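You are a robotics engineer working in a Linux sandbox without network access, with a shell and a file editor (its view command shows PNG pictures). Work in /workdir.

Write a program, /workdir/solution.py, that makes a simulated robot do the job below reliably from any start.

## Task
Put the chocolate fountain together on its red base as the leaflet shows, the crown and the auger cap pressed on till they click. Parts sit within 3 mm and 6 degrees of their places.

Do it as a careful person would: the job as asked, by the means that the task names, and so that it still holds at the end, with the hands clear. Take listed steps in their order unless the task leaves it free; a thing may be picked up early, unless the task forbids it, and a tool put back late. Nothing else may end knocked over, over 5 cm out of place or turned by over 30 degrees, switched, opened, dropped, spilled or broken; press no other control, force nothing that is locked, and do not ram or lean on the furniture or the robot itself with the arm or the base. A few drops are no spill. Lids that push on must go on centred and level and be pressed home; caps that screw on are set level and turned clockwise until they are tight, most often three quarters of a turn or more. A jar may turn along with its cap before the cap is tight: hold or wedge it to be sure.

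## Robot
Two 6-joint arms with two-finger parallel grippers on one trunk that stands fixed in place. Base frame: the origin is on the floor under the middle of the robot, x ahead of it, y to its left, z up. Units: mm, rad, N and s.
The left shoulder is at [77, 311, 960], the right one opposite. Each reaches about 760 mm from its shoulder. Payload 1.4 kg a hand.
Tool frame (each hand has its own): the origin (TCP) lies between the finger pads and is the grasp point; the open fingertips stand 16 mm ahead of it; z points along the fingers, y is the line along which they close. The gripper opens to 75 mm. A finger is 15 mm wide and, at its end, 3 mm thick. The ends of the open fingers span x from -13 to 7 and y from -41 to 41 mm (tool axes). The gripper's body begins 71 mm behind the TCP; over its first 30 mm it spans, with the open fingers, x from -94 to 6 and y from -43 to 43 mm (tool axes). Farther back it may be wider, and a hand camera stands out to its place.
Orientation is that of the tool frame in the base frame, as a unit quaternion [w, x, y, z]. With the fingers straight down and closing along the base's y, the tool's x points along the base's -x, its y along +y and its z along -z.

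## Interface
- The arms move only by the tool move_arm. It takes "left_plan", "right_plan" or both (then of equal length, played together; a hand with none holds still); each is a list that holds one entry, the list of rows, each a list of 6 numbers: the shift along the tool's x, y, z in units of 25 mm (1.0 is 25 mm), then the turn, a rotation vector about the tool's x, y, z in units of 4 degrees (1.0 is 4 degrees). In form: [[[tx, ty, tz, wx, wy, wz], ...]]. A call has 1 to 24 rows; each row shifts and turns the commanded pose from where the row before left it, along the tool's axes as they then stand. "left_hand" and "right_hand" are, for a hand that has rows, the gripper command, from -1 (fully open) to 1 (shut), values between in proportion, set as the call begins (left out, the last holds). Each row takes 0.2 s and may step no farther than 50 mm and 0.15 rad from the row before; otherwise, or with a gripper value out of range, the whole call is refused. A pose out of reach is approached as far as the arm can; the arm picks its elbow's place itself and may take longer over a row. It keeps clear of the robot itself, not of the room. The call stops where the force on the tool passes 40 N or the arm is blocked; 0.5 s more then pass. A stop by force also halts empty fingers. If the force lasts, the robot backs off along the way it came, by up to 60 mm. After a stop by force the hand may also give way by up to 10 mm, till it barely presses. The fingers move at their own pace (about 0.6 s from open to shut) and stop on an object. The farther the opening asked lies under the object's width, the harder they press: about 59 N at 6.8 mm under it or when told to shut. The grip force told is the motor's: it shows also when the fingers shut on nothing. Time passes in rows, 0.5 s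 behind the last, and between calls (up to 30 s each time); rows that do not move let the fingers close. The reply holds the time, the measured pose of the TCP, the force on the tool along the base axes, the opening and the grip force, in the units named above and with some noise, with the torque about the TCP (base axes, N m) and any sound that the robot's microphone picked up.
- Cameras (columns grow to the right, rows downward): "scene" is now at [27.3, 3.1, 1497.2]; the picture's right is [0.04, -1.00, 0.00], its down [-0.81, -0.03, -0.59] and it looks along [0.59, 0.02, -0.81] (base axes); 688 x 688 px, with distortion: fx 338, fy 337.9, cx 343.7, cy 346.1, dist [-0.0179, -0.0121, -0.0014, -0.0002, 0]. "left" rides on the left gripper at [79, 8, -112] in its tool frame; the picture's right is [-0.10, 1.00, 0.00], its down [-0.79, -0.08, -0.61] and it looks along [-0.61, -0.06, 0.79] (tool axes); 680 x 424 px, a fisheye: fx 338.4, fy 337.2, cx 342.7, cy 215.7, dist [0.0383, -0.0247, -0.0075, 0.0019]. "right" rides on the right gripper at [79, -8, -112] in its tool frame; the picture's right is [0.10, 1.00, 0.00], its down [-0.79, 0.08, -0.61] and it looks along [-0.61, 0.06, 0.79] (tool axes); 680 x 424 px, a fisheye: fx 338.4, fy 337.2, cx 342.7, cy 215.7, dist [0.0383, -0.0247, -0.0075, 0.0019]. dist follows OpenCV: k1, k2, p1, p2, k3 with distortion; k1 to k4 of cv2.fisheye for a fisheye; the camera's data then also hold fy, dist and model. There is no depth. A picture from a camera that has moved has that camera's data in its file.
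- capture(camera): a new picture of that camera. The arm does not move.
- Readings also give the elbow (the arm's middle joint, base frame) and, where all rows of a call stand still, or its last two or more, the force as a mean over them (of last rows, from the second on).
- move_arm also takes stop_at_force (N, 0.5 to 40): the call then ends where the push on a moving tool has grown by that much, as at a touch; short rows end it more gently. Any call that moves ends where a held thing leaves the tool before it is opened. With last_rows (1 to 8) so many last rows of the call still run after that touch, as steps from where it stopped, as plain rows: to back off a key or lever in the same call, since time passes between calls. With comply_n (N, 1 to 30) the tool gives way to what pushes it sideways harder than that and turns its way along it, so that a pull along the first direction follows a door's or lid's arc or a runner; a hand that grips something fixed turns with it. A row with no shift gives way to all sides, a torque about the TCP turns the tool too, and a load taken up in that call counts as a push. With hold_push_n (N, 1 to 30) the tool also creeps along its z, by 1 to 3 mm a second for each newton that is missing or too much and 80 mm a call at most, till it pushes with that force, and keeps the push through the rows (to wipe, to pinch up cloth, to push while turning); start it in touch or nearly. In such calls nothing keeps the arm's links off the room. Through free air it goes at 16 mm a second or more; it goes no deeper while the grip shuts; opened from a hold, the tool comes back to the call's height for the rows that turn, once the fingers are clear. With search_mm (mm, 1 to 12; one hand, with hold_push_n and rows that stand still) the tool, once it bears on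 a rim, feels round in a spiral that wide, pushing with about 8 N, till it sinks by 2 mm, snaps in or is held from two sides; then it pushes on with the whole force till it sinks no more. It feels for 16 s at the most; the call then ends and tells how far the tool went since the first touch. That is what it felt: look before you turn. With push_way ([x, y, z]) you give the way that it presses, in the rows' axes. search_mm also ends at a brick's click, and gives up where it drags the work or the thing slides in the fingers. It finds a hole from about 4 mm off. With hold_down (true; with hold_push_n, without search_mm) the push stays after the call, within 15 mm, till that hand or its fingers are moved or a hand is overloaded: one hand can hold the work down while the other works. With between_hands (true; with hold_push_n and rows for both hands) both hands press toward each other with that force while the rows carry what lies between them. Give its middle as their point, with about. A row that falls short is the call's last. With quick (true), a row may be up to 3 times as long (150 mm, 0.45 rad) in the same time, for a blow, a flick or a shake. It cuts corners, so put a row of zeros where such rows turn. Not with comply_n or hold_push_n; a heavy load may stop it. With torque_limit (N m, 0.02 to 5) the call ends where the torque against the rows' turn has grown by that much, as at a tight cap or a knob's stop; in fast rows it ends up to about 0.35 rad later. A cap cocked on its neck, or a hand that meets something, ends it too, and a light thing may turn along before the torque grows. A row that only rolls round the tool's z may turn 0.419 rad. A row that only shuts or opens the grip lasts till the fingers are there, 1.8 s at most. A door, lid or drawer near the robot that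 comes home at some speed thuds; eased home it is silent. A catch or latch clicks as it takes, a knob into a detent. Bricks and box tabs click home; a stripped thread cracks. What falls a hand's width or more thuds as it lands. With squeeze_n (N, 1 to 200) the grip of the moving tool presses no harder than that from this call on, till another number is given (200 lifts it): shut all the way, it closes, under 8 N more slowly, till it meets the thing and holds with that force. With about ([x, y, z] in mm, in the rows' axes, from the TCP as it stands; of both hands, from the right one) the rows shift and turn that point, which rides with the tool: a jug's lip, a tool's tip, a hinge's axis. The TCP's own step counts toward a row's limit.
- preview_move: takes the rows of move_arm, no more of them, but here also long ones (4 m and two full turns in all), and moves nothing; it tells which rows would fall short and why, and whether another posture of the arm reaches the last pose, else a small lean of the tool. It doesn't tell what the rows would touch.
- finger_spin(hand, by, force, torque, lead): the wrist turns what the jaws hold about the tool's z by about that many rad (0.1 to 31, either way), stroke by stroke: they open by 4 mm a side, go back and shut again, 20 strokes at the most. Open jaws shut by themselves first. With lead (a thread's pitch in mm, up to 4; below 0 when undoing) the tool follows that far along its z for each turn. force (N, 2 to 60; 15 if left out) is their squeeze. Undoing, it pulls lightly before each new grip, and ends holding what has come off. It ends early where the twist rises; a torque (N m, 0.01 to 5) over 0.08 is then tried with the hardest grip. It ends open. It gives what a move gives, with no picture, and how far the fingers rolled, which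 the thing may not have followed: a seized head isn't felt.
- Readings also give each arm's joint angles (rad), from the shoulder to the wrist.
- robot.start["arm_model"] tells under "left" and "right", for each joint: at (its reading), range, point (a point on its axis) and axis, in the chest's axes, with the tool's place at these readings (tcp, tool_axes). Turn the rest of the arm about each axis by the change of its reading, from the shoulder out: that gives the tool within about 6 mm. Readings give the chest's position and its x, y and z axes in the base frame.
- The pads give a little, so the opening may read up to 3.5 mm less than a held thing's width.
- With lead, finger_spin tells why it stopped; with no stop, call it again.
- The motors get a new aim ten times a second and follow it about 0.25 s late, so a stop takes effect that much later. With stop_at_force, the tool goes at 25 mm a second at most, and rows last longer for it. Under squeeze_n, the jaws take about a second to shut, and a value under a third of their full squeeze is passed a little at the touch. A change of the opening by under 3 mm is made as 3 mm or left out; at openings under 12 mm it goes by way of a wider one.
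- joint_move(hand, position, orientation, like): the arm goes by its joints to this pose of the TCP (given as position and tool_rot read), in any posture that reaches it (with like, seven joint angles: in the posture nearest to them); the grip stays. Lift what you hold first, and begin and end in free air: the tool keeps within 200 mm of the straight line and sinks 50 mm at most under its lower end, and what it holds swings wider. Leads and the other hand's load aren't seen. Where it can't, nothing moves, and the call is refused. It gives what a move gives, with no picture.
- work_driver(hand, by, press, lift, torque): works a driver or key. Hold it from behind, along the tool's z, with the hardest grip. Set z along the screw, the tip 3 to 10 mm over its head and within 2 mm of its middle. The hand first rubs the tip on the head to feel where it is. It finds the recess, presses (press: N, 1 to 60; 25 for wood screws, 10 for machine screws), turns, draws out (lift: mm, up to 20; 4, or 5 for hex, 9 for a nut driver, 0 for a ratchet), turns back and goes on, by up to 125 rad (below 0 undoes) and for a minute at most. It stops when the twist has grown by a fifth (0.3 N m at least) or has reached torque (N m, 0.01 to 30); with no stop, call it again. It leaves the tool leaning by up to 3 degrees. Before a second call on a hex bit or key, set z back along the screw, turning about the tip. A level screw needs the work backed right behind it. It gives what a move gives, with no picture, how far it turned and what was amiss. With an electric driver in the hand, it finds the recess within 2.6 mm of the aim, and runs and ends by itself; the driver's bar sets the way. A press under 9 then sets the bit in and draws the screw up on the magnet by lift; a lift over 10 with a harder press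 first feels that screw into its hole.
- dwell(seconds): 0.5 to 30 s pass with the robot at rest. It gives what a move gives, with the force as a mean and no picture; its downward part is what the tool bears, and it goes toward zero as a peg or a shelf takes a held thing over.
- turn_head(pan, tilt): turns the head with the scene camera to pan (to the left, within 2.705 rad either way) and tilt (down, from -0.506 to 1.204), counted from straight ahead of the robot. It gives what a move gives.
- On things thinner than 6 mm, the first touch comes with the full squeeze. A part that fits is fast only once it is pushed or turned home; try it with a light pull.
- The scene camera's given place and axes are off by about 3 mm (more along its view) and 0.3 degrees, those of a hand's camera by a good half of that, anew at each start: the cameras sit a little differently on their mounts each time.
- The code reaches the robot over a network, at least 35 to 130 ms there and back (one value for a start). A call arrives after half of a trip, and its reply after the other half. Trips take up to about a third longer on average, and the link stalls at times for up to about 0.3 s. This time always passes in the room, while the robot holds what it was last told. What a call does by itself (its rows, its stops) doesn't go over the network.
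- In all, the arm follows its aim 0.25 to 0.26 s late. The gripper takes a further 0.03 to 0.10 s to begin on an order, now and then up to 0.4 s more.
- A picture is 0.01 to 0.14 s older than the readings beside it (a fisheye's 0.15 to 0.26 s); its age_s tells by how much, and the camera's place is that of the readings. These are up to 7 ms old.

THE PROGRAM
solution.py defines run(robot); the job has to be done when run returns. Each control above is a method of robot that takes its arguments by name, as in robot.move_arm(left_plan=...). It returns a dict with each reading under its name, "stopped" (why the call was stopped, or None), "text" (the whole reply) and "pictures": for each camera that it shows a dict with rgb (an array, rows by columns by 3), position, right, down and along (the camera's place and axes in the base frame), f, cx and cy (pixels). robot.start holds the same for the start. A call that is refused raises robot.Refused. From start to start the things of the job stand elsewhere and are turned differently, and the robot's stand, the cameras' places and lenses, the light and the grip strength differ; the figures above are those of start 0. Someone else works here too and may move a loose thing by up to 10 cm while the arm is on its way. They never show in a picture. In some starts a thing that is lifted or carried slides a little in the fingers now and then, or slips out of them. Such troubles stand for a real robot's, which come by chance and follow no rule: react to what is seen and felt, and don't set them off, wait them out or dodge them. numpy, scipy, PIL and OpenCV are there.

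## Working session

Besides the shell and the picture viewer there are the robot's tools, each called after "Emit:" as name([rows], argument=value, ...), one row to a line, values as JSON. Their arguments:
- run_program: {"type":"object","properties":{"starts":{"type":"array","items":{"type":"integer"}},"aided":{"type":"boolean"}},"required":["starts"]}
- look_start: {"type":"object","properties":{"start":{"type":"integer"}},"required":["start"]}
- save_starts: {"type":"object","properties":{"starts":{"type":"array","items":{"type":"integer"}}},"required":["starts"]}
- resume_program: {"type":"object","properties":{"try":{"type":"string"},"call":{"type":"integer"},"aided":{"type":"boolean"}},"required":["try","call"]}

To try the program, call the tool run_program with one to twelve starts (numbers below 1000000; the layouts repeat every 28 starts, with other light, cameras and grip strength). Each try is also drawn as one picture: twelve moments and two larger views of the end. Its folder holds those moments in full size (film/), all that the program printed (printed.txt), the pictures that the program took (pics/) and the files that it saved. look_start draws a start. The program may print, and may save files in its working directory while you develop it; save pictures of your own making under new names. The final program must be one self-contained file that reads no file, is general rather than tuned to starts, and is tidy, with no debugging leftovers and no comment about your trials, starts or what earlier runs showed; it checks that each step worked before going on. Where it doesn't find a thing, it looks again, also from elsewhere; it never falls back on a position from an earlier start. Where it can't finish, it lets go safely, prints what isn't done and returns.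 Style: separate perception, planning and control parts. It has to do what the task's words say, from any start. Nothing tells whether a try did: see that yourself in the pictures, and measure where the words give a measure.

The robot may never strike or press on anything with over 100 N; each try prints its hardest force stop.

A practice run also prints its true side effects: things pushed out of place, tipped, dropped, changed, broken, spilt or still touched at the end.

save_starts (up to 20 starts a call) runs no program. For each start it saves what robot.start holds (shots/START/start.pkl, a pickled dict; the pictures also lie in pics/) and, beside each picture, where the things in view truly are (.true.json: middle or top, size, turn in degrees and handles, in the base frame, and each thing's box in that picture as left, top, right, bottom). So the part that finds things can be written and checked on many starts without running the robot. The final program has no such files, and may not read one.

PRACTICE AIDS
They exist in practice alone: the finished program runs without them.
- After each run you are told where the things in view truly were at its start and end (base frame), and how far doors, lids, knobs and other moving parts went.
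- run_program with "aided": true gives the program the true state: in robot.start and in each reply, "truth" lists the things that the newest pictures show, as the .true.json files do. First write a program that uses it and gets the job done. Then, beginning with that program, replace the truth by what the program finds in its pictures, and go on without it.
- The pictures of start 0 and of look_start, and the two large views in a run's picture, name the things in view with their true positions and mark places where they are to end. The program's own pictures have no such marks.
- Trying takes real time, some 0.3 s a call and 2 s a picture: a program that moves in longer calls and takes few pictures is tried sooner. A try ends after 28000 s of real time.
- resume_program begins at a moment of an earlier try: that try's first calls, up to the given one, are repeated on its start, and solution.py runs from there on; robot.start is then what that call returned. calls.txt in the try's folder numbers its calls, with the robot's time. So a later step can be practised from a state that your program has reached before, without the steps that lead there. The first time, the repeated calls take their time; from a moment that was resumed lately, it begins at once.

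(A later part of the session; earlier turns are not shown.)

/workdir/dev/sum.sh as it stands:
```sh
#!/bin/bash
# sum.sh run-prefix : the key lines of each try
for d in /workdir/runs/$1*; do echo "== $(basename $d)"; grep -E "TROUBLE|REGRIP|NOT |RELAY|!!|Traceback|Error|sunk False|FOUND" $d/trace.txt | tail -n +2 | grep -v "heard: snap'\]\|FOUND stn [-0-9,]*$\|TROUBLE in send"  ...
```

Emit:
run_program(starts=[86,87,88,89,90,91,92,93,94,95,96,97])

```text
start 86: the program ran to its end; ended at 1074 s after 782 calls; force stops 0; side effects: none; picture: runs/033_start86/film.png
truly, at the start (base frame, mm): fountain base middle [520.0, 83.0, 772.0], turned -85.0 degrees; fountain basin middle [554.0, 277.0, 745.0], turned -83.0 degrees; fountain auger middle [661.0, -186.0, 819.0], turned -102.0 degrees; fountain tower middle [453.0, -170.0, 797.0], turned 24.0 degrees; large tier middle [353.0, 280.0, 743.0], turned -48.0 degrees; tier spacer middle [355.0, -95.0, 738.0], turned -84.0 degrees; medium tier middle [524.0, -75.0, 743.0], turned -7.0 degrees; tier spacer middle [386.0, 122.0, 738.0], turned -62.0 degrees; small tier middle [346.0, -187.0, 743.0], turned 151.0 degrees; fountain crown middle [424.0, -39.0, 742.0], turned 3.0 degrees; auger cap middle [609.0, -63.0, 742.0], turned 50.0 degrees; pump spring middle [400.0, 433.0, 768.0], turned -90.0 degrees; green tea towel middle [477.0, -408.0, 747.0], its own corners [[456.0, -319.0, 731.0], [415.0, -375.0, 731.0], [550.0, -486.0, 731.0], [575.0, -361.0, 732.0]], 27% lying open; pump plunger middle [510.0, 413.0, 774.0], turned -90.0 degrees; small parts board middle [400.0, 463.0, 742.0], turned -90.0 degrees; peg stand middle [661.0, -186.0, 741.0], turned -102.0 degrees
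truly, at the end (base frame, mm): fountain base middle [520.0, 83.0, 772.0], turned -85.0 degrees; fountain basin middle [521.0, 84.0, 803.0], turned -131.0 degrees; fountain auger middle [520.0, 84.0, 881.0], turned -54.0 degrees; fountain tower middle [521.0, 84.0, 869.0], turned 37.0 degrees; large tier middle [520.0, 84.0, 849.0], turned -111.0 degrees; medium tier middle [520.0, 85.0, 880.0], turned -51.0 degrees; small tier middle [521.0, 84.0, 911.0], turned 123.0 degrees; fountain crown middle [521.0, 84.0, 938.0], turned -27.0 degrees; auger cap middle [520.0, 84.0, 961.0], turned -28.0 degrees; pump spring middle [400.0, 433.0, 768.0], turned -90.0 degrees; valve ball middle [400.0, 493.0, 749.0], turned -90.0 degrees; small parts board middle [400.0, 463.0, 742.0], turned -90.0 degrees; green tea towel middle [477.0, -408.0, 747.0], its own corners [[456.0, -319.0, 731.0], [415.0, -375.0, 731.0], [550.0, -486.0, 731.0], [575.0, -361.0, 732.0]], 27% lying open; pump plunger middle [510.0, 413.0, 774.0], turned -90.0 degrees; sauce crock middle [510.0, 623.0, 782.0], turned -90.0 degrees; pump barrel middle [600.0, 413.0, 794.0], turned -90.0 degrees
Trouble: the right arm stopped short: stopped in row 8 (right hand): the held thing left the tool; the commanded pose is now the measured one
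Trouble: the right arm stopped short: stopped in row 4 (right hand): the held thing left the tool; the commanded pose is now the measured one
Trouble: the left arm stopped short: stopped in row 4 (left hand): the held thing left the tool; the commanded pose is now the measured one
Trouble: the cap is not where it was
All parts are mounted.
wall 1306 cpu 79

start 87: the program ran to its end; ended at 890 s after 683 calls; force stops 0; side effects: none; picture: runs/033_start87/film.png
truly, at the start (base frame, mm): fountain base middle [520.0, 85.0, 772.0], turned -99.0 degrees; fountain basin middle [520.0, 269.0, 745.0], turned -90.0 degrees; fountain auger middle [589.0, -133.0, 819.0], turned -77.0 degrees; fountain tower middle [491.0, -154.0, 797.0], turned 77.0 degrees; large tier middle [343.0, 281.0, 743.0], turned -58.0 degrees; tier spacer middle [340.0, 88.0, 738.0], turned 5.0 degrees; medium tier middle [478.0, -62.0, 743.0], turned 86.0 degrees; tier spacer middle [294.0, -36.0, 738.0], turned 131.0 degrees; small tier middle [280.0, -154.0, 743.0], turned 95.0 degrees; fountain crown middle [379.0, -20.0, 742.0], turned -14.0 degrees; auger cap middle [358.0, -145.0, 742.0], turned -82.0 degrees; green tea towel middle [427.0, -408.0, 747.0], its own corners [[406.0, -319.0, 731.0], [365.0, -375.0, 731.0], [500.0, -486.0, 731.0], [525.0, -361.0, 732.0]], 27% lying open; pump spring middle [350.0, 433.0, 768.0], turned -90.0 degrees; peg stand middle [589.0, -133.0, 741.0], turned -77.0 degrees; pump plunger middle [460.0, 413.0, 774.0], turned -90.0 degrees; small parts board middle [350.0, 463.0, 742.0], turned -90.0 degrees
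truly, at the end (base frame, mm): fountain base middle [520.0, 85.0, 772.0], turned -99.0 degrees; fountain basin middle [519.0, 86.0, 803.0], turned -161.0 degrees; fountain auger middle [519.0, 86.0, 881.0], turned -55.0 degrees; fountain tower middle [520.0, 87.0, 869.0], turned 84.0 degrees; large tier middle [519.0, 87.0, 849.0], turned -68.0 degrees; medium tier middle [519.0, 86.0, 880.0], turned 87.0 degrees; small tier middle [520.0, 86.0, 911.0], turned 130.0 degrees; fountain crown middle [520.0, 87.0, 938.0], turned -20.0 degrees; auger cap middle [519.0, 86.0, 961.0], turned -89.0 degrees; pump spring middle [350.0, 433.0, 768.0], turned -90.0 degrees; valve ball middle [350.0, 493.0, 749.0], turned -90.0 degrees; small parts board middle [350.0, 463.0, 742.0], turned -90.0 degrees; green tea towel middle [427.0, -408.0, 747.0], its own corners [[406.0, -319.0, 731.0], [365.0, -375.0, 731.0], [500.0, -486.0, 731.0], [525.0, -361.0, 732.0]], 27% lying open; pump plunger middle [460.0, 413.0, 774.0], turned -90.0 degrees; pump barrel middle [550.0, 413.0, 794.0], turned -90.0 degrees; sauce crock middle [460.0, 623.0, 782.0], turned -90.0 degrees
Trouble: the cap is not where it was
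All parts are mounted.
wall 1243 cpu 71

start 88: the program ran to its end; ended at 874 s after 687 calls; force stops 0; side effects: none; picture: runs/033_start88/film.png
truly, at the start (base frame, mm): fountain base middle [487.0, -75.0, 772.0], turned -89.0 degrees; fountain basin middle [535.0, 109.0, 745.0], turned -95.0 degrees; fountain auger middle [544.0, -338.0, 819.0], turned -76.0 degrees; fountain tower middle [597.0, -129.0, 797.0], turned 90.0 degrees; large tier middle [324.0, 85.0, 743.0], turned -87.0 degrees; tier spacer middle [388.0, 192.0, 738.0], turned 82.0 degrees; medium tier middle [475.0, -230.0, 743.0], turned -88.0 degrees; tier spacer middle [280.0, -184.0, 738.0], turned 68.0 degrees; small tier middle [362.0, -279.0, 743.0], turned -87.0 degrees; fountain crown middle [363.0, -186.0, 742.0], turned -6.0 degrees; auger cap middle [463.0, -365.0, 742.0], turned 177.0 degrees; pump spring middle [350.0, 283.0, 768.0], turned -90.0 degrees; valve ball middle [350.0, 343.0, 749.0], turned -90.0 degrees; small parts board middle [350.0, 313.0, 742.0], turned -90.0 degrees; sauce crock middle [460.0, 473.0, 782.0], turned -90.0 degrees; pump plunger middle [460.0, 263.0, 774.0], turned -90.0 degrees
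truly, at the end (base frame, mm): fountain base middle [487.0, -75.0, 772.0], turned -89.0 degrees; fountain basin middle [488.0, -75.0, 803.0], turned -84.0 degrees; fountain auger middle [487.0, -75.0, 881.0], turned -35.0 degrees; fountain tower middle [488.0, -75.0, 869.0], turned 48.0 degrees; large tier middle [487.0, -76.0, 849.0], turned -105.0 degrees; medium tier middle [487.0, -75.0, 880.0], turned -106.0 degrees; small tier middle [487.0, -75.0, 912.0], turned -80.0 degrees; fountain crown middle [488.0, -75.0, 938.0], turned -41.0 degrees; auger cap middle [487.0, -75.0, 961.0], turned -100.0 degrees; sauce crock middle [460.0, 473.0, 782.0], turned -90.0 degrees; valve ball middle [350.0, 343.0, 749.0], turned -90.0 degrees; pump spring middle [350.0, 283.0, 768.0], turned -90.0 degrees; small parts board middle [350.0, 313.0, 742.0], turned -90.0 degrees; green tea towel middle [427.0, -558.0, 747.0], its own corners [[406.0, -469.0, 731.0], [365.0, -525.0, 731.0], [500.0, -637.0, 731.0], [525.0, -511.0, 732.0]], 27% lying open; spout head middle [488.0, 347.0, 747.0], turned -90.0 degrees; pump plunger middle [460.0, 263.0, 774.0], turned -90.0 degrees
Trouble: the spacer is not where it was
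All parts are mounted.
wall 1208 cpu 67

start 89: the program ran to its end; ended at 886 s after 672 calls; force stops 0; side effects: none; picture: runs/033_start89/film.png
truly, at the start (base frame, mm): fountain base middle [559.0, 71.0, 772.0], turned 24.0 degrees; fountain basin middle [566.0, 265.0, 745.0], turned -91.0 degrees; fountain auger middle [692.0, -176.0, 819.0], turned -86.0 degrees; fountain tower middle [546.0, -184.0, 797.0], turned -85.0 degrees; large tier middle [387.0, 302.0, 743.0], turned 45.0 degrees; tier spacer middle [356.0, -141.0, 738.0], turned 20.0 degrees; medium tier middle [533.0, -86.0, 743.0], turned -91.0 degrees; tier spacer middle [369.0, 43.0, 738.0], turned 115.0 degrees; small tier middle [457.0, -192.0, 743.0], turned 32.0 degrees; fountain crown middle [389.0, -51.0, 742.0], turned -74.0 degrees; auger cap middle [451.0, -51.0, 742.0], turned 10.0 degrees; pump spring middle [400.0, 433.0, 768.0], turned -90.0 degrees; green tea towel middle [477.0, -408.0, 747.0], its own corners [[456.0, -319.0, 731.0], [415.0, -375.0, 731.0], [550.0, -487.0, 731.0], [575.0, -361.0, 732.0]], 27% lying open; pump plunger middle [510.0, 413.0, 774.0], turned -90.0 degrees; small parts board middle [400.0, 463.0, 742.0], turned -90.0 degrees
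truly, at the end (base frame, mm): fountain base middle [559.0, 71.0, 772.0], turned 24.0 degrees; fountain basin middle [560.0, 71.0, 803.0], turned -168.0 degrees; fountain auger middle [559.0, 71.0, 881.0], turned -64.0 degrees; fountain tower middle [560.0, 72.0, 869.0], turned -75.0 degrees; large tier middle [561.0, 72.0, 849.0], turned 33.0 degrees; medium tier middle [561.0, 72.0, 880.0], turned -79.0 degrees; small tier middle [560.0, 72.0, 912.0], turned 15.0 degrees; fountain crown middle [560.0, 72.0, 938.0], turned -85.0 degrees; auger cap middle [559.0, 71.0, 961.0], turned -20.0 degrees; pump spring middle [400.0, 433.0, 768.0], turned -90.0 degrees; valve ball middle [400.0, 493.0, 749.0], turned -90.0 degrees; small parts board middle [400.0, 463.0, 742.0], turned -90.0 degrees; green tea towel middle [477.0, -408.0, 747.0], its own corners [[456.0, -319.0, 731.0], [415.0, -375.0, 731.0], [550.0, -487.0, 731.0], [575.0, -361.0, 732.0]], 27% lying open; pump plunger middle [510.0, 413.0, 774.0], turned -90.0 degrees; sauce crock middle [510.0, 623.0, 782.0], turned -90.0 degrees; pump barrel middle [600.0, 412.0, 794.0], turned -90.0 degrees
Trouble: the basin is not where it was
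All parts are mounted.
wall 1225 cpu 62

start 90: the program ran to its end; ended at 957 s after 749 calls; force stops 0; side effects: none; picture: runs/033_start90/film.png
truly, at the start (base frame, mm): fountain base middle [577.0, -71.0, 772.0], turned -71.0 degrees; fountain basin middle [583.0, 136.0, 745.0], turned -96.0 degrees; fountain auger middle [651.0, -242.0, 819.0], turned -105.0 degrees; fountain tower middle [353.0, -73.0, 797.0], turned -22.0 degrees; large tier middle [394.0, 126.0, 743.0], turned -30.0 degrees; tier spacer middle [419.0, -1.0, 738.0], turned -168.0 degrees; medium tier middle [501.0, -235.0, 743.0], turned -82.0 degrees; tier spacer middle [369.0, -231.0, 738.0], turned 4.0 degrees; small tier middle [465.0, -336.0, 743.0], turned -87.0 degrees; fountain crown middle [435.0, -107.0, 742.0], turned -79.0 degrees; auger cap middle [564.0, -336.0, 742.0], turned 162.0 degrees; valve ball middle [400.0, 343.0, 749.0], turned -90.0 degrees; pump spring middle [400.0, 283.0, 768.0], turned -90.0 degrees; small parts board middle [400.0, 313.0, 742.0], turned -90.0 degrees; sauce crock middle [510.0, 473.0, 782.0], turned -90.0 degrees; pump plunger middle [510.0, 263.0, 774.0], turned -90.0 degrees
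truly, at the end (base frame, mm): fountain base middle [577.0, -71.0, 772.0], turned -71.0 degrees; fountain basin middle [578.0, -71.0, 803.0], turned -138.0 degrees; fountain auger middle [577.0, -71.0, 881.0], turned -59.0 degrees; fountain tower middle [578.0, -71.0, 869.0], turned -4.0 degrees; large tier middle [577.0, -71.0, 849.0], turned -48.0 degrees; medium tier middle [578.0, -71.0, 880.0], turned -71.0 degrees; small tier middle [577.0, -70.0, 912.0], turned -28.0 degrees; fountain crown middle [578.0, -71.0, 938.0], turned -62.0 degrees; auger cap middle [577.0, -71.0, 961.0], turned -112.0 degrees; valve ball middle [400.0, 343.0, 749.0], turned -90.0 degrees; pump spring middle [400.0, 283.0, 768.0], turned -90.0 degrees; sauce crock middle [510.0, 473.0, 782.0], turned -90.0 degrees; small parts board middle [400.0, 313.0, 742.0], turned -90.0 degrees; green tea towel middle [477.0, -558.0, 747.0], its own corners [[456.0, -469.0, 731.0], [415.0, -525.0, 731.0], [550.0, -637.0, 731.0], [575.0, -511.0, 732.0]], 27% lying open; pump plunger middle [510.0, 263.0, 774.0], turned -90.0 degrees; spout head middle [538.0, 347.0, 747.0], turned -90.0 degrees
Trouble: the right arm stopped short: stopped in row 5 (right hand): the held thing left the tool; the commanded pose is now the measured one
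Trouble: the right arm cannot reach that far
All parts are mounted.
wall 1264 cpu 69

start 91: the program ran to its end; ended at 914 s after 698 calls; force stops 0; side effects: none; picture: runs/033_start91/film.png
truly, at the start (base frame, mm): fountain base middle [546.0, 128.0, 772.0], turned -94.0 degrees; fountain basin middle [580.0, 317.0, 745.0], turned -90.0 degrees; fountain auger middle [611.0, -127.0, 819.0], turned -76.0 degrees; fountain tower middle [348.0, 14.0, 797.0], turned -24.0 degrees; large tier middle [404.0, 371.0, 743.0], turned 95.0 degrees; tier spacer middle [432.0, 264.0, 738.0], turned -159.0 degrees; medium tier middle [500.0, -35.0, 743.0], turned 113.0 degrees; tier spacer middle [412.0, 140.0, 738.0], turned 84.0 degrees; small tier middle [375.0, -100.0, 743.0], turned 100.0 degrees; fountain crown middle [341.0, 237.0, 742.0], turned -159.0 degrees; auger cap middle [405.0, 2.0, 742.0], turned 90.0 degrees; peg stand middle [611.0, -127.0, 741.0], turned -76.0 degrees; green tea towel middle [477.0, -358.0, 747.0], its own corners [[456.0, -269.0, 731.0], [415.0, -325.0, 731.0], [550.0, -437.0, 731.0], [575.0, -311.0, 732.0]], 27% lying open; pump spring middle [400.0, 483.0, 768.0], turned -90.0 degrees
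truly, at the end (base frame, mm): fountain base middle [547.0, 128.0, 772.0], turned -94.0 degrees; fountain basin middle [547.0, 128.0, 803.0], turned -90.0 degrees; fountain auger middle [547.0, 128.0, 881.0], turned -22.0 degrees; fountain tower middle [547.0, 128.0, 869.0], turned 11.0 degrees; large tier middle [547.0, 127.0, 849.0], turned 23.0 degrees; medium tier middle [548.0, 128.0, 880.0], turned 113.0 degrees; small tier middle [547.0, 128.0, 912.0], turned 112.0 degrees; fountain crown middle [547.0, 128.0, 938.0], turned 105.0 degrees; auger cap middle [547.0, 128.0, 961.0], turned 81.0 degrees; pump spring middle [400.0, 483.0, 768.0], turned -90.0 degrees; valve ball middle [400.0, 543.0, 749.0], turned -90.0 degrees; small parts board middle [400.0, 513.0, 742.0], turned -90.0 degrees; pump plunger middle [510.0, 463.0, 774.0], turned -90.0 degrees; green tea towel middle [477.0, -358.0, 747.0], its own corners [[456.0, -269.0, 731.0], [415.0, -325.0, 731.0], [550.0, -437.0, 731.0], [575.0, -311.0, 732.0]], 27% lying open; pump barrel middle [600.0, 462.0, 794.0], turned -90.0 degrees; spout head middle [538.0, 547.0, 747.0], turned -90.0 degrees
All parts are mounted.
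wall 1265 cpu 69

start 92: the program ran to its end; ended at 913 s after 694 calls; force stops 0; side effects: none; picture: runs/033_start92/film.png
truly, at the start (base frame, mm): fountain base middle [530.0, 85.0, 772.0], turned -99.0 degrees; fountain basin middle [530.0, 267.0, 745.0], turned -90.0 degrees; fountain auger middle [650.0, -123.0, 819.0], turned -79.0 degrees; fountain tower middle [512.0, -205.0, 797.0], turned -115.0 degrees; large tier middle [350.0, 283.0, 743.0], turned 30.0 degrees; tier spacer middle [387.0, 113.0, 738.0], turned 160.0 degrees; medium tier middle [487.0, -93.0, 743.0], turned -76.0 degrees; tier spacer middle [383.0, 41.0, 738.0], turned 110.0 degrees; small tier middle [336.0, -179.0, 743.0], turned 5.0 degrees; fountain crown middle [334.0, -71.0, 742.0], turned -105.0 degrees; auger cap middle [299.0, 127.0, 742.0], turned 137.0 degrees; green tea towel middle [427.0, -408.0, 747.0], its own corners [[406.0, -319.0, 731.0], [365.0, -375.0, 731.0], [500.0, -487.0, 731.0], [525.0, -361.0, 732.0]], 27% lying open; pump spring middle [350.0, 433.0, 768.0], turned -90.0 degrees; pump plunger middle [460.0, 413.0, 774.0], turned -90.0 degrees; small parts board middle [350.0, 463.0, 742.0], turned -90.0 degrees; pump barrel middle [550.0, 412.0, 794.0], turned -90.0 degrees
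truly, at the end (base frame, mm): fountain base middle [530.0, 85.0, 772.0], turned -99.0 degrees; fountain basin middle [530.0, 85.0, 803.0], turned -107.0 degrees; fountain auger middle [530.0, 85.0, 881.0], turned -38.0 degrees; fountain tower middle [531.0, 85.0, 869.0], turned -103.0 degrees; large tier middle [530.0, 85.0, 849.0], turned 31.0 degrees; medium tier middle [531.0, 85.0, 880.0], turned -80.0 degrees; small tier middle [530.0, 85.0, 911.0], turned 12.0 degrees; fountain crown middle [531.0, 85.0, 938.0], turned -104.0 degrees; auger cap middle [530.0, 85.0, 961.0], turned 166.0 degrees; pump spring middle [350.0, 433.0, 768.0], turned -90.0 degrees; valve ball middle [350.0, 493.0, 749.0], turned -90.0 degrees; small parts board middle [350.0, 463.0, 742.0], turned -90.0 degrees; green tea towel middle [427.0, -408.0, 747.0], its own corners [[406.0, -319.0, 731.0], [365.0, -375.0, 731.0], [500.0, -487.0, 731.0], [525.0, -361.0, 732.0]], 27% lying open; pump plunger middle [460.0, 413.0, 774.0], turned -90.0 degrees; pump barrel middle [550.0, 412.0, 794.0], turned -90.0 degrees; sauce crock middle [460.0, 623.0, 782.0], turned -90.0 degrees
Trouble: the spacer is not where it was
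All parts are mounted.
wall 1225 cpu 68

start 93: the program ran to its end; ended at 896 s after 693 calls; force stops 0; side effects: none; picture: runs/033_start93/film.png
truly, at the start (base frame, mm): fountain base middle [487.0, 82.0, 772.0], turned 14.0 degrees; fountain basin middle [521.0, 274.0, 745.0], turned -83.0 degrees; fountain auger middle [584.0, -118.0, 819.0], turned -92.0 degrees; fountain tower middle [511.0, -158.0, 797.0], turned -17.0 degrees; large tier middle [329.0, 311.0, 743.0], turned -104.0 degrees; tier spacer middle [295.0, 116.0, 738.0], turned -133.0 degrees; medium tier middle [475.0, -67.0, 743.0], turned -90.0 degrees; tier spacer middle [326.0, -169.0, 738.0], turned 7.0 degrees; small tier middle [409.0, -175.0, 743.0], turned -165.0 degrees; fountain crown middle [379.0, -72.0, 742.0], turned -73.0 degrees; auger cap middle [369.0, 119.0, 742.0], turned -66.0 degrees; green tea towel middle [427.0, -408.0, 747.0], its own corners [[406.0, -319.0, 731.0], [365.0, -375.0, 731.0], [500.0, -487.0, 731.0], [525.0, -361.0, 732.0]], 27% lying open; pump spring middle [350.0, 433.0, 768.0], turned -90.0 degrees; pump plunger middle [460.0, 413.0, 774.0], turned -90.0 degrees; small parts board middle [350.0, 463.0, 742.0], turned -90.0 degrees; valve ball middle [350.0, 493.0, 749.0], turned -90.0 degrees
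truly, at the end (base frame, mm): fountain base middle [487.0, 82.0, 772.0], turned 14.0 degrees; fountain basin middle [487.0, 82.0, 803.0], turned -133.0 degrees; fountain auger middle [487.0, 82.0, 881.0], turned -93.0 degrees; fountain tower middle [488.0, 83.0, 869.0], turned -15.0 degrees; large tier middle [487.0, 83.0, 849.0], turned -103.0 degrees; medium tier middle [487.0, 83.0, 880.0], turned -134.0 degrees; small tier middle [487.0, 83.0, 911.0], turned -158.0 degrees; fountain crown middle [488.0, 83.0, 938.0], turned -72.0 degrees; auger cap middle [487.0, 82.0, 961.0], turned -89.0 degrees; pump spring middle [350.0, 433.0, 768.0], turned -90.0 degrees; valve ball middle [350.0, 493.0, 749.0], turned -90.0 degrees; small parts board middle [350.0, 463.0, 742.0], turned -90.0 degrees; green tea towel middle [427.0, -408.0, 747.0], its own corners [[406.0, -319.0, 731.0], [365.0, -375.0, 731.0], [500.0, -487.0, 731.0], [525.0, -361.0, 732.0]], 27% lying open; pump plunger middle [460.0, 413.0, 774.0], turned -90.0 degrees; pump barrel middle [550.0, 412.0, 794.0], turned -90.0 degrees; sauce crock middle [460.0, 623.0, 782.0], turned -90.0 degrees
All parts are mounted.
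wall 1207 cpu 66

start 94: the program ran to its end; ended at 954 s after 752 calls; force stops 0; side effects: none; picture: runs/033_start94/film.png
truly, at the start (base frame, mm): fountain base middle [544.0, -18.0, 772.0], turned 162.0 degrees; fountain basin middle [575.0, 178.0, 745.0], turned -91.0 degrees; fountain auger middle [618.0, -256.0, 819.0], turned -84.0 degrees; fountain tower middle [498.0, -275.0, 797.0], turned -34.0 degrees; large tier middle [402.0, 182.0, 743.0], turned -63.0 degrees; tier spacer middle [400.0, -65.0, 738.0], turned 81.0 degrees; medium tier middle [525.0, -167.0, 743.0], turned -90.0 degrees; tier spacer middle [386.0, 8.0, 738.0], turned 123.0 degrees; small tier middle [378.0, -269.0, 743.0], turned -62.0 degrees; fountain crown middle [400.0, -163.0, 742.0], turned 60.0 degrees; auger cap middle [557.0, -316.0, 742.0], turned -171.0 degrees; pump spring middle [400.0, 333.0, 768.0], turned -90.0 degrees; green tea towel middle [477.0, -508.0, 747.0], its own corners [[456.0, -419.0, 731.0], [415.0, -475.0, 731.0], [550.0, -587.0, 731.0], [575.0, -461.0, 732.0]], 27% lying open; peg stand middle [618.0, -256.0, 741.0], turned -84.0 degrees; small parts board middle [400.0, 363.0, 742.0], turned -90.0 degrees; pump plunger middle [510.0, 313.0, 774.0], turned -90.0 degrees
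truly, at the end (base frame, mm): fountain base middle [544.0, -18.0, 772.0], turned 162.0 degrees; fountain basin middle [545.0, -18.0, 803.0], turned -71.0 degrees; large tier middle [545.0, -18.0, 849.0], turned -72.0 degrees; medium tier middle [545.0, -18.0, 880.0], turned -103.0 degrees; small tier middle [545.0, -18.0, 911.0], turned -79.0 degrees; fountain crown middle [545.0, -18.0, 938.0], turned 41.0 degrees; auger cap middle [545.0, -18.0, 961.0], turned -93.0 degrees; valve ball middle [400.0, 393.0, 749.0], turned -90.0 degrees; pump spring middle [400.0, 333.0, 768.0], turned -90.0 degrees; small parts board middle [400.0, 363.0, 742.0], turned -90.0 degrees; sauce crock middle [510.0, 523.0, 782.0], turned -90.0 degrees; green tea towel middle [477.0, -508.0, 747.0], its own corners [[456.0, -419.0, 731.0], [415.0, -475.0, 731.0], [550.0, -587.0, 731.0], [575.0, -461.0, 732.0]], 27% lying open; pump plunger middle [510.0, 313.0, 774.0], turned -90.0 degrees; spout head middle [538.0, 397.0, 747.0], turned -90.0 degrees; pump barrel middle [600.0, 312.0, 794.0], turned -90.0 degrees; crock lid middle [570.0, 693.0, 744.0], turned -90.0 degrees
Trouble: the basin is not where it was
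Trouble: the left arm stopped short: stopped in row 4 (left hand): the held thing left the tool; the commanded pose is now the measured one
All parts are mounted.
wall 1272 cpu 73

start 95: the program ran to its end; ended at 867 s after 674 calls; force stops 0; side effects: none; picture: runs/033_start95/film.png
truly, at the start (base frame, mm): fountain base middle [530.0, -15.0, 772.0], turned -87.0 degrees; fountain basin middle [533.0, 173.0, 745.0], turned -89.0 degrees; fountain auger middle [564.0, -279.0, 819.0], turned -95.0 degrees; fountain tower middle [489.0, -290.0, 797.0], turned 48.0 degrees; large tier middle [365.0, 183.0, 743.0], turned -103.0 degrees; tier spacer middle [334.0, 43.0, 738.0], turned -5.0 degrees; medium tier middle [491.0, -171.0, 743.0], turned -79.0 degrees; tier spacer middle [313.0, -67.0, 738.0], turned -132.0 degrees; small tier middle [345.0, -304.0, 743.0], turned 41.0 degrees; fountain crown middle [384.0, -187.0, 742.0], turned 124.0 degrees; auger cap middle [653.0, -261.0, 742.0], turned 94.0 degrees; peg stand middle [564.0, -279.0, 741.0], turned -95.0 degrees; pump spring middle [350.0, 333.0, 768.0], turned -90.0 degrees; green tea towel middle [427.0, -508.0, 747.0], its own corners [[406.0, -419.0, 731.0], [365.0, -475.0, 731.0], [500.0, -587.0, 731.0], [525.0, -461.0, 732.0]], 27% lying open; pump plunger middle [460.0, 313.0, 774.0], turned -90.0 degrees; small parts board middle [350.0, 363.0, 742.0], turned -90.0 degrees
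truly, at the end (base frame, mm): fountain base middle [530.0, -15.0, 772.0], turned -87.0 degrees; fountain basin middle [531.0, -15.0, 803.0], turned -104.0 degrees; fountain auger middle [530.0, -15.0, 881.0], turned -53.0 degrees; fountain tower middle [531.0, -15.0, 869.0], turned 120.0 degrees; large tier middle [531.0, -15.0, 849.0], turned -104.0 degrees; medium tier middle [531.0, -15.0, 880.0], turned -103.0 degrees; small tier middle [530.0, -15.0, 911.0], turned 59.0 degrees; fountain crown middle [531.0, -15.0, 938.0], turned 107.0 degrees; auger cap middle [530.0, -15.0, 961.0], turned 142.0 degrees; pump spring middle [350.0, 333.0, 768.0], turned -90.0 degrees; valve ball middle [350.0, 393.0, 749.0], turned -90.0 degrees; sauce crock middle [460.0, 523.0, 782.0], turned -90.0 degrees; small parts board middle [350.0, 363.0, 742.0], turned -90.0 degrees; green tea towel middle [427.0, -508.0, 747.0], its own corners [[406.0, -419.0, 731.0], [365.0, -475.0, 731.0], [500.0, -587.0, 731.0], [525.0, -461.0, 732.0]], 27% lying open; pump plunger middle [460.0, 313.0, 774.0], turned -90.0 degrees; spout head middle [488.0, 397.0, 747.0], turned -90.0 degrees
Trouble: the spacer is not where it was
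All parts are mounted.
wall 1150 cpu 63

start 96: the program ran to its end; ended at 925 s after 683 calls; force stops 0; side effects: none; picture: runs/033_start96/film.png
truly, at the start (base frame, mm): fountain base middle [543.0, -18.0, 772.0], turned -89.0 degrees; fountain basin middle [578.0, 166.0, 745.0], turned -87.0 degrees; fountain auger middle [597.0, -228.0, 819.0], turned -102.0 degrees; fountain tower middle [526.0, -259.0, 797.0], turned -87.0 degrees; large tier middle [397.0, 184.0, 743.0], turned -166.0 degrees; tier spacer middle [380.0, -125.0, 738.0], turned 24.0 degrees; medium tier middle [488.0, -157.0, 743.0], turned 6.0 degrees; tier spacer middle [412.0, 1.0, 738.0], turned 130.0 degrees; small tier middle [428.0, -286.0, 743.0], turned -88.0 degrees; fountain crown middle [313.0, -229.0, 742.0], turned 151.0 degrees; auger cap middle [572.0, -316.0, 742.0], turned -135.0 degrees; pump spring middle [400.0, 333.0, 768.0], turned -90.0 degrees; valve ball middle [400.0, 393.0, 749.0], turned -90.0 degrees; small parts board middle [400.0, 363.0, 742.0], turned -90.0 degrees; sauce crock middle [510.0, 523.0, 782.0], turned -90.0 degrees; pump plunger middle [510.0, 313.0, 774.0], turned -90.0 degrees
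truly, at the end (base frame, mm): fountain base middle [544.0, -18.0, 772.0], turned -89.0 degrees; fountain basin middle [544.0, -18.0, 803.0], turned -105.0 degrees; fountain tower middle [544.0, -17.0, 869.0], turned -52.0 degrees; large tier middle [544.0, -17.0, 849.0], turned -173.0 degrees; medium tier middle [545.0, -17.0, 880.0], turned 60.0 degrees; small tier middle [544.0, -17.0, 912.0], turned 27.0 degrees; fountain crown middle [544.0, -17.0, 938.0], turned 151.0 degrees; auger cap middle [544.0, -18.0, 961.0], turned -63.0 degrees; valve ball middle [400.0, 393.0, 749.0], turned -90.0 degrees; pump spring middle [400.0, 333.0, 768.0], turned -90.0 degrees; small parts board middle [400.0, 363.0, 742.0], turned -90.0 degrees; sauce crock middle [510.0, 523.0, 782.0], turned -90.0 degrees; green tea towel middle [477.0, -508.0, 747.0], its own corners [[456.0, -419.0, 731.0], [415.0, -475.0, 731.0], [550.0, -587.0, 731.0], [575.0, -461.0, 732.0]], 27% lying open; pump plunger middle [510.0, 313.0, 774.0], turned -90.0 degrees; spout head middle [538.0, 397.0, 747.0], turned -90.0 degrees; pump barrel middle [600.0, 312.0, 794.0], turned -90.0 degrees
All parts are mounted.
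wall 1268 cpu 61

start 97: the program ran to its end; ended at 902 s after 673 calls; force stops 0; side effects: none; picture: runs/033_start97/film.png
truly, at the start (base frame, mm): fountain base middle [446.0, 32.0, 772.0], turned -87.0 degrees; fountain basin middle [479.0, 234.0, 745.0], turned -88.0 degrees; fountain auger middle [492.0, -240.0, 819.0], turned -95.0 degrees; fountain tower middle [519.0, -100.0, 797.0], turned 104.0 degrees; large tier middle [312.0, 228.0, 743.0], turned -90.0 degrees; tier spacer middle [311.0, 2.0, 738.0], turned -110.0 degrees; medium tier middle [415.0, -135.0, 743.0], turned -100.0 degrees; tier spacer middle [235.0, 48.0, 738.0], turned 80.0 degrees; small tier middle [265.0, -237.0, 743.0], turned 6.0 degrees; fountain crown middle [292.0, -109.0, 742.0], turned 74.0 degrees; auger cap middle [298.0, 74.0, 742.0], turned -54.0 degrees; peg stand middle [492.0, -240.0, 741.0], turned -95.0 degrees; pump spring middle [300.0, 383.0, 768.0], turned -90.0 degrees; green tea towel middle [377.0, -458.0, 747.0], its own corners [[356.0, -369.0, 731.0], [315.0, -425.0, 731.0], [450.0, -537.0, 731.0], [475.0, -411.0, 732.0]], 27% lying open; pump plunger middle [410.0, 363.0, 774.0], turned -90.0 degrees; pump barrel middle [500.0, 362.0, 794.0], turned -90.0 degrees
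truly, at the end (base frame, mm): fountain base middle [446.0, 32.0, 772.0], turned -87.0 degrees; fountain basin middle [446.0, 32.0, 803.0], turned -165.0 degrees; fountain auger middle [446.0, 32.0, 881.0], turned -51.0 degrees; fountain tower middle [446.0, 32.0, 869.0], turned 123.0 degrees; large tier middle [446.0, 32.0, 849.0], turned -94.0 degrees; medium tier middle [446.0, 33.0, 880.0], turned -106.0 degrees; small tier middle [446.0, 32.0, 912.0], turned 90.0 degrees; fountain crown middle [446.0, 32.0, 938.0], turned 93.0 degrees; auger cap middle [446.0, 32.0, 961.0], turned -30.0 degrees; pump spring middle [300.0, 383.0, 768.0], turned -90.0 degrees; valve ball middle [300.0, 443.0, 749.0], turned -90.0 degrees; green tea towel middle [377.0, -458.0, 747.0], its own corners [[356.0, -369.0, 731.0], [315.0, -425.0, 731.0], [450.0, -537.0, 731.0], [475.0, -411.0, 732.0]], 27% lying open; small parts board middle [300.0, 413.0, 742.0], turned -90.0 degrees; pump plunger middle [410.0, 363.0, 774.0], turned -90.0 degrees; sauce crock middle [410.0, 573.0, 782.0], turned -90.0 degrees; spout head middle [438.0, 447.0, 747.0], turned -90.0 degrees
All parts are mounted.
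wall 1196 cpu 73
```

```bash
cd /workdir/dev; ./sum.sh 033 130 | head -80
```

```text
== 033_start86
[264]    !!  row 8 (right hand): the held thing left the tool; the commanded pose is now the measured one ['stopped in row 8 (righ
[270] FOUND lar 399,235,730
[425]    !!  row 4 (right hand): the held thing left the tool; the commanded pose is now the measured one ['stopped in row 4 (righ
[582]    !!  row 4 (left hand): the held thing left the tool; the commanded pose is now the measured one ['stopped in row 4 (left 
[588] FOUND sml 338,-185,730
[712] T: aim_at : the cap is not where it was
[715] FOUND cap 560,-36,730
== 033_start87
[612] T: aim_at : the cap is not where it was
[616] FOUND cap 356,-71,730
== 033_start88
[292] T: aim_at : the spacer is not where it was
[296] FOUND spa 340,223,730
== 033_start89
[30] T: aim_at : the basin is not where it was
[33] FOUND bsn 539,317,730
== 033_start90
[496]    !!  row 5 (right hand): the held thing left the tool; the commanded pose is now the measured one ['stopped in row 5 (righ
[501] FOUND sml 482,-320,730
[689] REGRIP 2.7,2.2
[742] T: reach : the right arm cannot reach that far
== 033_start91
[656] REGRIP 2.6,-1.1
== 033_start92
[428] T: aim_at : the spacer is not where it was
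[432] FOUND spa 341,28,730
== 033_start93
== 033_start94
[30] T: aim_at : the basin is not where it was
[38] FOUND bsn 526,147,730
[528]    !!  row 4 (left hand): the held thing left the tool; the commanded pose is now the measured one ['stopped in row 4 (left 
== 033_start95
[420] T: aim_at : the spacer is not where it was
[423] FOUND spa 329,-48,730
== 033_start96
== 033_start97
```

View /workdir/runs/033_start86/film.png

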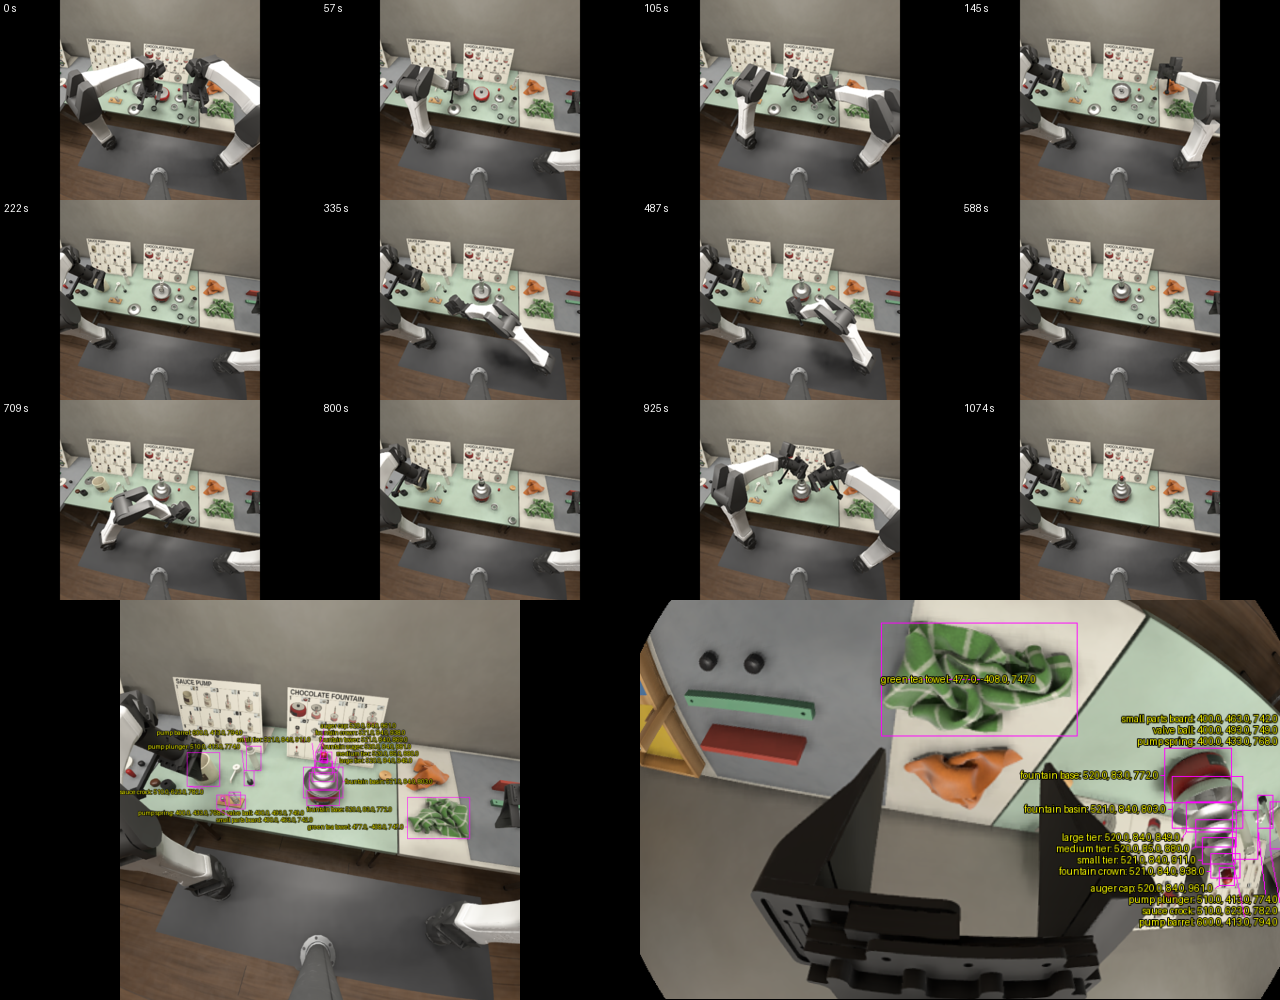

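```bash
cd /workdir/runs/033_start90; tail -60 trace.txt | cut -c1-170
```

```text
[682]   steer 0.0 h=219.7 off 0.8,-1.0 ln 0.5,-0.4 stall 0.0 lead -0.8,-3.0,0.5 F -4,-0,-1
[684]    see ri cap:100
[684]    see le cap:100
[684]   held 14.7,0.1,17.6,47.4 gap 20.4 at 586.4,-74.6,950.1
[685]  grip right 38.0 gap 38.4 at 586.1,-78.1,971.7 lead -0.8,-3.0,0.5
[689]    see le cap:97
[689]    see ri cap:89
[689] REGRIP 2.7,2.2
[696]    see ri cap:83
[707]  grip right 0 gap 20.4 at 587.8,-72.9,972.3 lead -0.7,-0.1,5.8
[708]   steer 0.0 h=218.5 off 0.2,0.3 ln 0.5,-1.1 stall 0.0 lead -0.6,-0.5,6.0 F 2,1,1
[709]   steer 0.0 h=219.3 off -0.5,0.0 ln 0.7,-1.1 stall 0.0 lead -0.2,-0.7,5.5 F -5,-1,-1
[710]   steer 0.0 h=219.6 off -0.5,-0.6 ln 0.8,-1.2 stall 0.0 lead 0.3,-0.3,5.1 F -4,-0,-0
[711]   steer 0.0 h=219.6 off -0.6,-0.6 ln 0.9,-0.9 stall 0.0 lead -0.0,-0.1,4.6 F -3,-0,-0
[713]    see ri cap:94
[713]    see le cap:94
[713]   held 16.7,0.1,17.8,46.8 gap 20.4 at 585.4,-73.8,949.5
[714]   steer 0.3 h=218.9 off 0.0,0.5 ln 0.8,-1.9 stall 0.0 lead -0.6,-0.5,4.7 F -3,-0,-0
[715]   steer -0.5 h=219.4 off 0.2,-0.6 ln 1.0,-2.2 stall 0.0 lead -0.8,0.0,4.7 F -2,-0,-1
[716]   steer 0.0 h=219.4 off 0.2,-0.6 ln 1.0,-2.2 stall 0.0 lead -1.0,0.6,4.6 F -2,0,0
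[718]    see ri cap:87
[718]    see le cap:95
[718]   held 16.9,-0.0,17.6,47.0 gap 20.4 at 586.5,-75.0,949.7
[719]   steer 0.5 h=219.7 off 0.5,-0.9 ln 0.9,-1.9 stall 0.0 lead -0.9,0.1,4.2 F -1,-0,-1
[720]   steer 0.4 h=219.5 off 0.9,-0.8 ln 0.9,-1.9 stall 0.0 lead -1.5,0.3,4.1 F -2,-1,0
[721]   steer 0.1 h=217.9 off 0.2,0.3 ln 0.8,-1.5 stall 0.0 lead -1.7,0.0,5.1 F 1,-0,0
[723]    see ri cap:91
[723]    see le cap:90
[723]   held 16.9,-0.1,17.5,47.1 gap 20.4 at 586.3,-73.7,948.4
[724]   steer -0.8 h=218.0 off -0.2,0.5 ln 0.3,-1.5 stall 0.0 lead -1.9,0.4,6.4 F 3,-0,0
[725]   steer -1.4 h=218.1 off -0.2,0.6 ln 0.3,-1.5 stall 0.0 lead -1.9,-0.1,7.7 F 2,1,1
[726]   steer -1.3 h=219.6 off -0.3,0.1 ln 0.4,-1.5 stall 0.0 lead -1.9,0.3,7.6 F -2,-0,-1
[728]    see ri cap:91
[728]    see le cap:100
[728]   held 17.0,-0.0,17.4,47.1 gap 20.4 at 585.7,-74.2,949.8
[729]   steer 0.6 h=220.1 off -0.7,0.0 ln 0.4,-1.4 stall 0.0 lead -1.5,0.5,6.2 F -2,-1,-1
[730]   steer 0.8 h=221.6 off 0.3,-0.3 ln 0.6,-1.3 stall 0.0 lead -2.1,0.4,4.1 F 0,0,-0
[731]   steer 2.2 h=217.8 off 0.5,-0.4 ln 0.8,-1.2 stall 0.0 lead -2.2,0.5,5.3 F 2,1,1
[733]    see ri cap:86
[733]    see le cap:90
[733]   held 17.0,-0.1,17.3,47.0 gap 20.4 at 586.8,-74.6,948.8
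[734]   steer -0.5 h=217.8 off -0.1,-0.4 ln 0.3,-1.5 stall 0.0 lead -1.9,0.4,6.3 F 3,1,1
[735]   steer -1.5 h=217.9 off -0.5,-0.4 ln 0.3,-1.5 stall 0.0 lead -1.9,1.1,7.6 F 3,1,0
[736]   steer -1.4 h=221.7 off -0.6,-0.8 ln 0.2,-1.4 stall 0.0 lead -1.7,0.6,5.3 F -3,-1,-1
[738]    see ri cap:93 !aug:18
[738]    see le cap:100
[738]   held 17.0,-0.1,17.3,47.1 gap 20.4 at 585.5,-74.9,952.1
[739]   steer 2.8 h=220.1 off 0.2,-0.4 ln 0.3,-1.3 stall 0.0 lead -2.5,0.9,4.2 F -3,0,-1
[740]   steer 0.7 h=218.8 off 0.3,0.3 ln 0.2,-0.7 stall 0.0 lead -2.5,0.2,4.8 F -3,0,-1
[741]   steer -0.5 h=218.6 off 0.6,0.2 ln 0.4,-0.6 stall 0.0 lead -2.7,-0.0,5.6 F -1,-1,-1
[742]  grip right 38.0 gap 38.4 at 586.0,-75.7,968.1 lead -2.1,0.1,5.9
[742] TROUBLE in reach : the right arm cannot reach that far
[742] WITHDRAW left 74.9
[742] WITHDRAW right 38.4
[742] TROUBLE in reach : the right arm cannot reach that far
[745]    see le cap:71
[745]    see ri cap:85
[745] STACK base 586.2,-74.3,729.9 | sml 0.2,0.6,168.8 0.8 | cro 0.7,0.3,196.4 0.9 | cap -0.4,-0.7,218.8 0.9 t=1259
[747]  travel left 323,449,1010 yaw -10 tilt 22
[749]  travel right 321,-450,1018 yaw 11 tilt 23
```

```bash
cd /workdir/runs/033_start90; grep -E "travel|PICK|MOUNT" trace.txt | tail -12 | cut -c1-150; ls | head -20; sed -n 80,100p /workdir/dev/wrap.py; cat /workdir/dev/lib.py | head -60; cat /workdir/dev/t77.py | head -40
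```

```text
[583] MOUNT crown
[585]  travel right 580,-80,1014 yaw 60 tilt 49
[587]  travel left 469,21,983 yaw -42 tilt 49
[616]  travel left 324,450,1011 yaw -10 tilt 22
[618]  travel right 322,-450,1015 yaw 10 tilt 22
[619] PICK cap 573,-340,730 right tilt 48 yaw -6 cost 1.1 
[621]  travel right 534,-343,793 yaw -6 tilt 48
[644] MOUNT cap
[646]  travel right 586,-80,1008 yaw 66 tilt 48
[648]  travel left 458,-7,1025 yaw -30 tilt 41
[747]  travel left 323,449,1010 yaw -10 tilt 22
[749]  travel right 321,-450,1018 yaw 11 tilt 23
calls.txt
film
film.png
log.pkl
pics
printed.txt
snap.pkl
solution.py
trace.txt
    _hook(Assembly,'set_down',before=lambda *a:trace('SETDOWN')); _hook(Assembly,'advance'); _hook(Assembly,'withdraw',before=lambda A,h:trace('WITHDRAW',h.side,h.state.gap))
    _hook(Assembly,'shows_after_release',after=lambda A,r,p:(r and (p in A.stack or A.in_place(p))) or trace('NOT SEEN SEATED',r)); _hook(World,'follow',after=lambda w,r,*a:trace('NOT THERE, follow',r))
    _hook(Assembly,'lower',before=lambda *a:trace('LOWER')); _hook(Hand,'thread',after=lambda A,r,*a:trace(' threaded'))
    _hook(Hand,'rock',after=_steer); _hook(Hand,'close_on',before=lambda h,p,*a: isinstance(p.parent,Part) and p.kind=='cap' and trace('REGRIP',_v((h.world.pose(p)-h.world.pose(p.parent))[:2,3])))
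    _hook(Hand,'sink',after=lambda A,r,*a:trace(' sunk',r))
_run=run
def run(robot):
    _T[0]=open('trace.txt','w'); install(); rec=_Rec(robot); _T0[0]=_tm.time()
    try: (_DEV or _run)(rec)
    except Exception: print(_tb.format_exc()[-300:]); trace(_tb.format_exc())
    finally:
        _pk.dump(rec.log,open('log.pkl','wb')); _pk.dump(_SNAP,open('snap.pkl','wb')); print('wall %.0f cpu %.0f'%(_tm.time()-_T0[0],_tm.process_time()))
_DEV=None
import glob,pickle,time,json,os,sys
for _f in sorted(glob.glob('/workdir/src/[0-8]_*.py')): exec(compile(open(_f).read(),_f,'exec'))
_ci=Clutter.__init__
def _ci2(s,c,h,*a): _ci(s,c,h,*a); s.heights=h
Clutter.__init__=_ci2
np.set_printoptions(suppress=True,precision=2,linewidth=200)
NAMES={'fountain base':'base','fountain basin':'basin','fountain auger':'auger','fountain tower':'tower','large tier':'large tier','medium tier':'medium tier','small tier':'small tier','tier spacer':'spacer','fountain crown':'crown','auger cap':'cap'}
def truth_parts(things):
    out=[]
    for t in things:
        if t['name'] in NAMES:
            out.append((NAMES[t['name']],np.array([t['centre'][0],t['centre'][1],t['foot_top_z'][0]])))
            if t['name']=='fountain auger': out.append(('stand',np.array([t['centre'][0],t['centre'][1],730.])))
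    return out
def overlay(world,view,fits=None,k=2,dots=True):
    im=cv2.resize((255*(view.rgb[...,::-1]/255.)**0.85).astype(np.uint8),None,fx=k,fy=k,interpolation=cv2.INTER_CUBIC)
    hidden=world.hider(world.pose(view)[:3,3]); labels=[]
    for p in world.parts:
        P,_=world.lines(view,p,hidden)
        if not len(P): continue
        uv=view.pixels(apply(inverse(world.pose(view))@world.pose(p),P)); f=(fits or {}).get(p)
        col=(0,255,255) if f is None else (255,0,255) if f.good else (0,0,255)
        if dots:
            for u in uv: cv2.circle(im,tuple(np.round(((u+.5)*k-.5)*8).astype(int)),5,col,-1,cv2.LINE_AA,3)
        if f: labels.append((uv.mean(0)*k,'%.2f'%f.quality))
    if view.fisheye: im=np.ascontiguousarray(im[::-1,::-1])
    for u,t in labels:
        if view.fisheye: u=np.array(im.shape[1::-1])-u
        cv2.putText(im,t,tuple(u.astype(int)),0,0.45,(255,0,0),1,cv2.LINE_AA)
    return im
def sheet(ims,cols,path):
    h=max(i.shape[0] for i in ims);w=max(i.shape[1] for i in ims)
    ims=[cv2.copyMakeBorder(i,0,h-i.shape[0],0,w-i.shape[1],0) for i in ims]
    while len(ims)%cols: ims.append(np.zeros_like(ims[0]))
    cv2.imwrite(path,np.vstack([np.hstack(ims[i:i+cols]) for i in range(0,len(ims),cols)]))
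_RUNS={}
def rundir(run):
    g=sorted(glob.glob('/workdir/runs/%s*'%run)); return g[0]
def getrun(run):
    if run not in _RUNS:
        d=rundir(run); _RUNS[run]=(d,pickle.load(open(d+'/log.pkl','rb')),pickle.load(open(d+'/snap.pkl','rb')) if os.path.exists(d+'/snap.pkl') else None)
    return _RUNS[run]
def picfile(d,L,n):
    F=sorted((f for f in glob.glob(d+'/pics/*.png') if int(os.path.basename(f).split('_')[0])>0),key=lambda f:int(os.path.basename(f).split('_')[0]))
    return F[sum(1 for e in L[:n] if e[0]=='capture')]
def getview(run,n):
    d,L,_=getrun(run); cam=L[n][1]['camera']; pic=dict(L[n][2]['pictures'][cam]); pic['rgb']=cv2.imread(picfile(d,L,n))[...,::-1]
    return View(cam,pic)
def load(run,n,key=None):
    "world as it was just before the picture of call n was fitted"
    d,L,S=getrun(run); s=S[key or n]; W=World(L[0][2]); parts={i:Part(k,nom) for i,k,nom,_ in s['parts']}
    for i,k,nom,par in s['parts']: parts[i].parent=None if par is None else W.arms[par] if par in SIDES else parts[par]
    W.parts=list(parts.values()); W.belief.mean,W.belief.cov=s['mean'].copy(),s['cov'].copy(); W.belief.blocks={parts.get(k,k):v for k,v in s['blocks'].items()}
    for sd,a in s['arms'].items(): W.arms[sd].__dict__.update(a)
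    v=getview(run,n); W.read_view(v)
    return W,v
def crop_to(W,v,im,kind,k,size):
    p=[p for p in W.parts if p.kind==kind]; p=max(p,key=lambda p:(p.parent is not None,-np.linalg.norm(W.pose(p)[:3,3]-W.pose(v)[:3,3])))
    u=v.pixels(apply(inverse(W.pose(v))@W.pose(p),[[0,0,p.shape.height/2]]))[0]*k
    if v.fisheye: u=np.array(im.shape[1::-1])-u
from lib import *
def state(run,k):
    W,P,v=reviewed(run,k); base=[p for p in W.parts if p.kind=='base'][0]
    on=sorted(W.carried(base),key=lambda p:(round(W.pose(p)[2,3]/8),p.kind!='auger',W.pose(p)[2,3])); stack=[base]+on
    rest=[p for p in W.parts if p not in stack and p.kind!='stand']; loose=[]
    for st in LEAFLET[len(on):]:
        p=[p for p in rest if p.kind==st.kind and p not in loose]; loose.append(p[0] if p else Part(st.kind))
    return W,P,stack,loose
if __name__=='__main__':
  for k in range(0,8):
    W,P,stack,loose=state('031_start77',k)
    sp=min((p for p in loose if p.kind=='spacer'),key=lambda p:W.pose(p)[1,3]); st=STEP_OF['spacer']
    print(k,len(stack),W.pose(stack[0])[:2,3].round(),[(o.side[0],round(o.tilt/DEG),round(o.yaw/DEG),round(float(o.cost),1)) for o in P.grips(sp,st,st.tilts+P.STEEP)],[(o.side[0],round(o.tilt/DEG),round(float(o.cost),1)) for o in P.relays(sp,st,stack)])
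```

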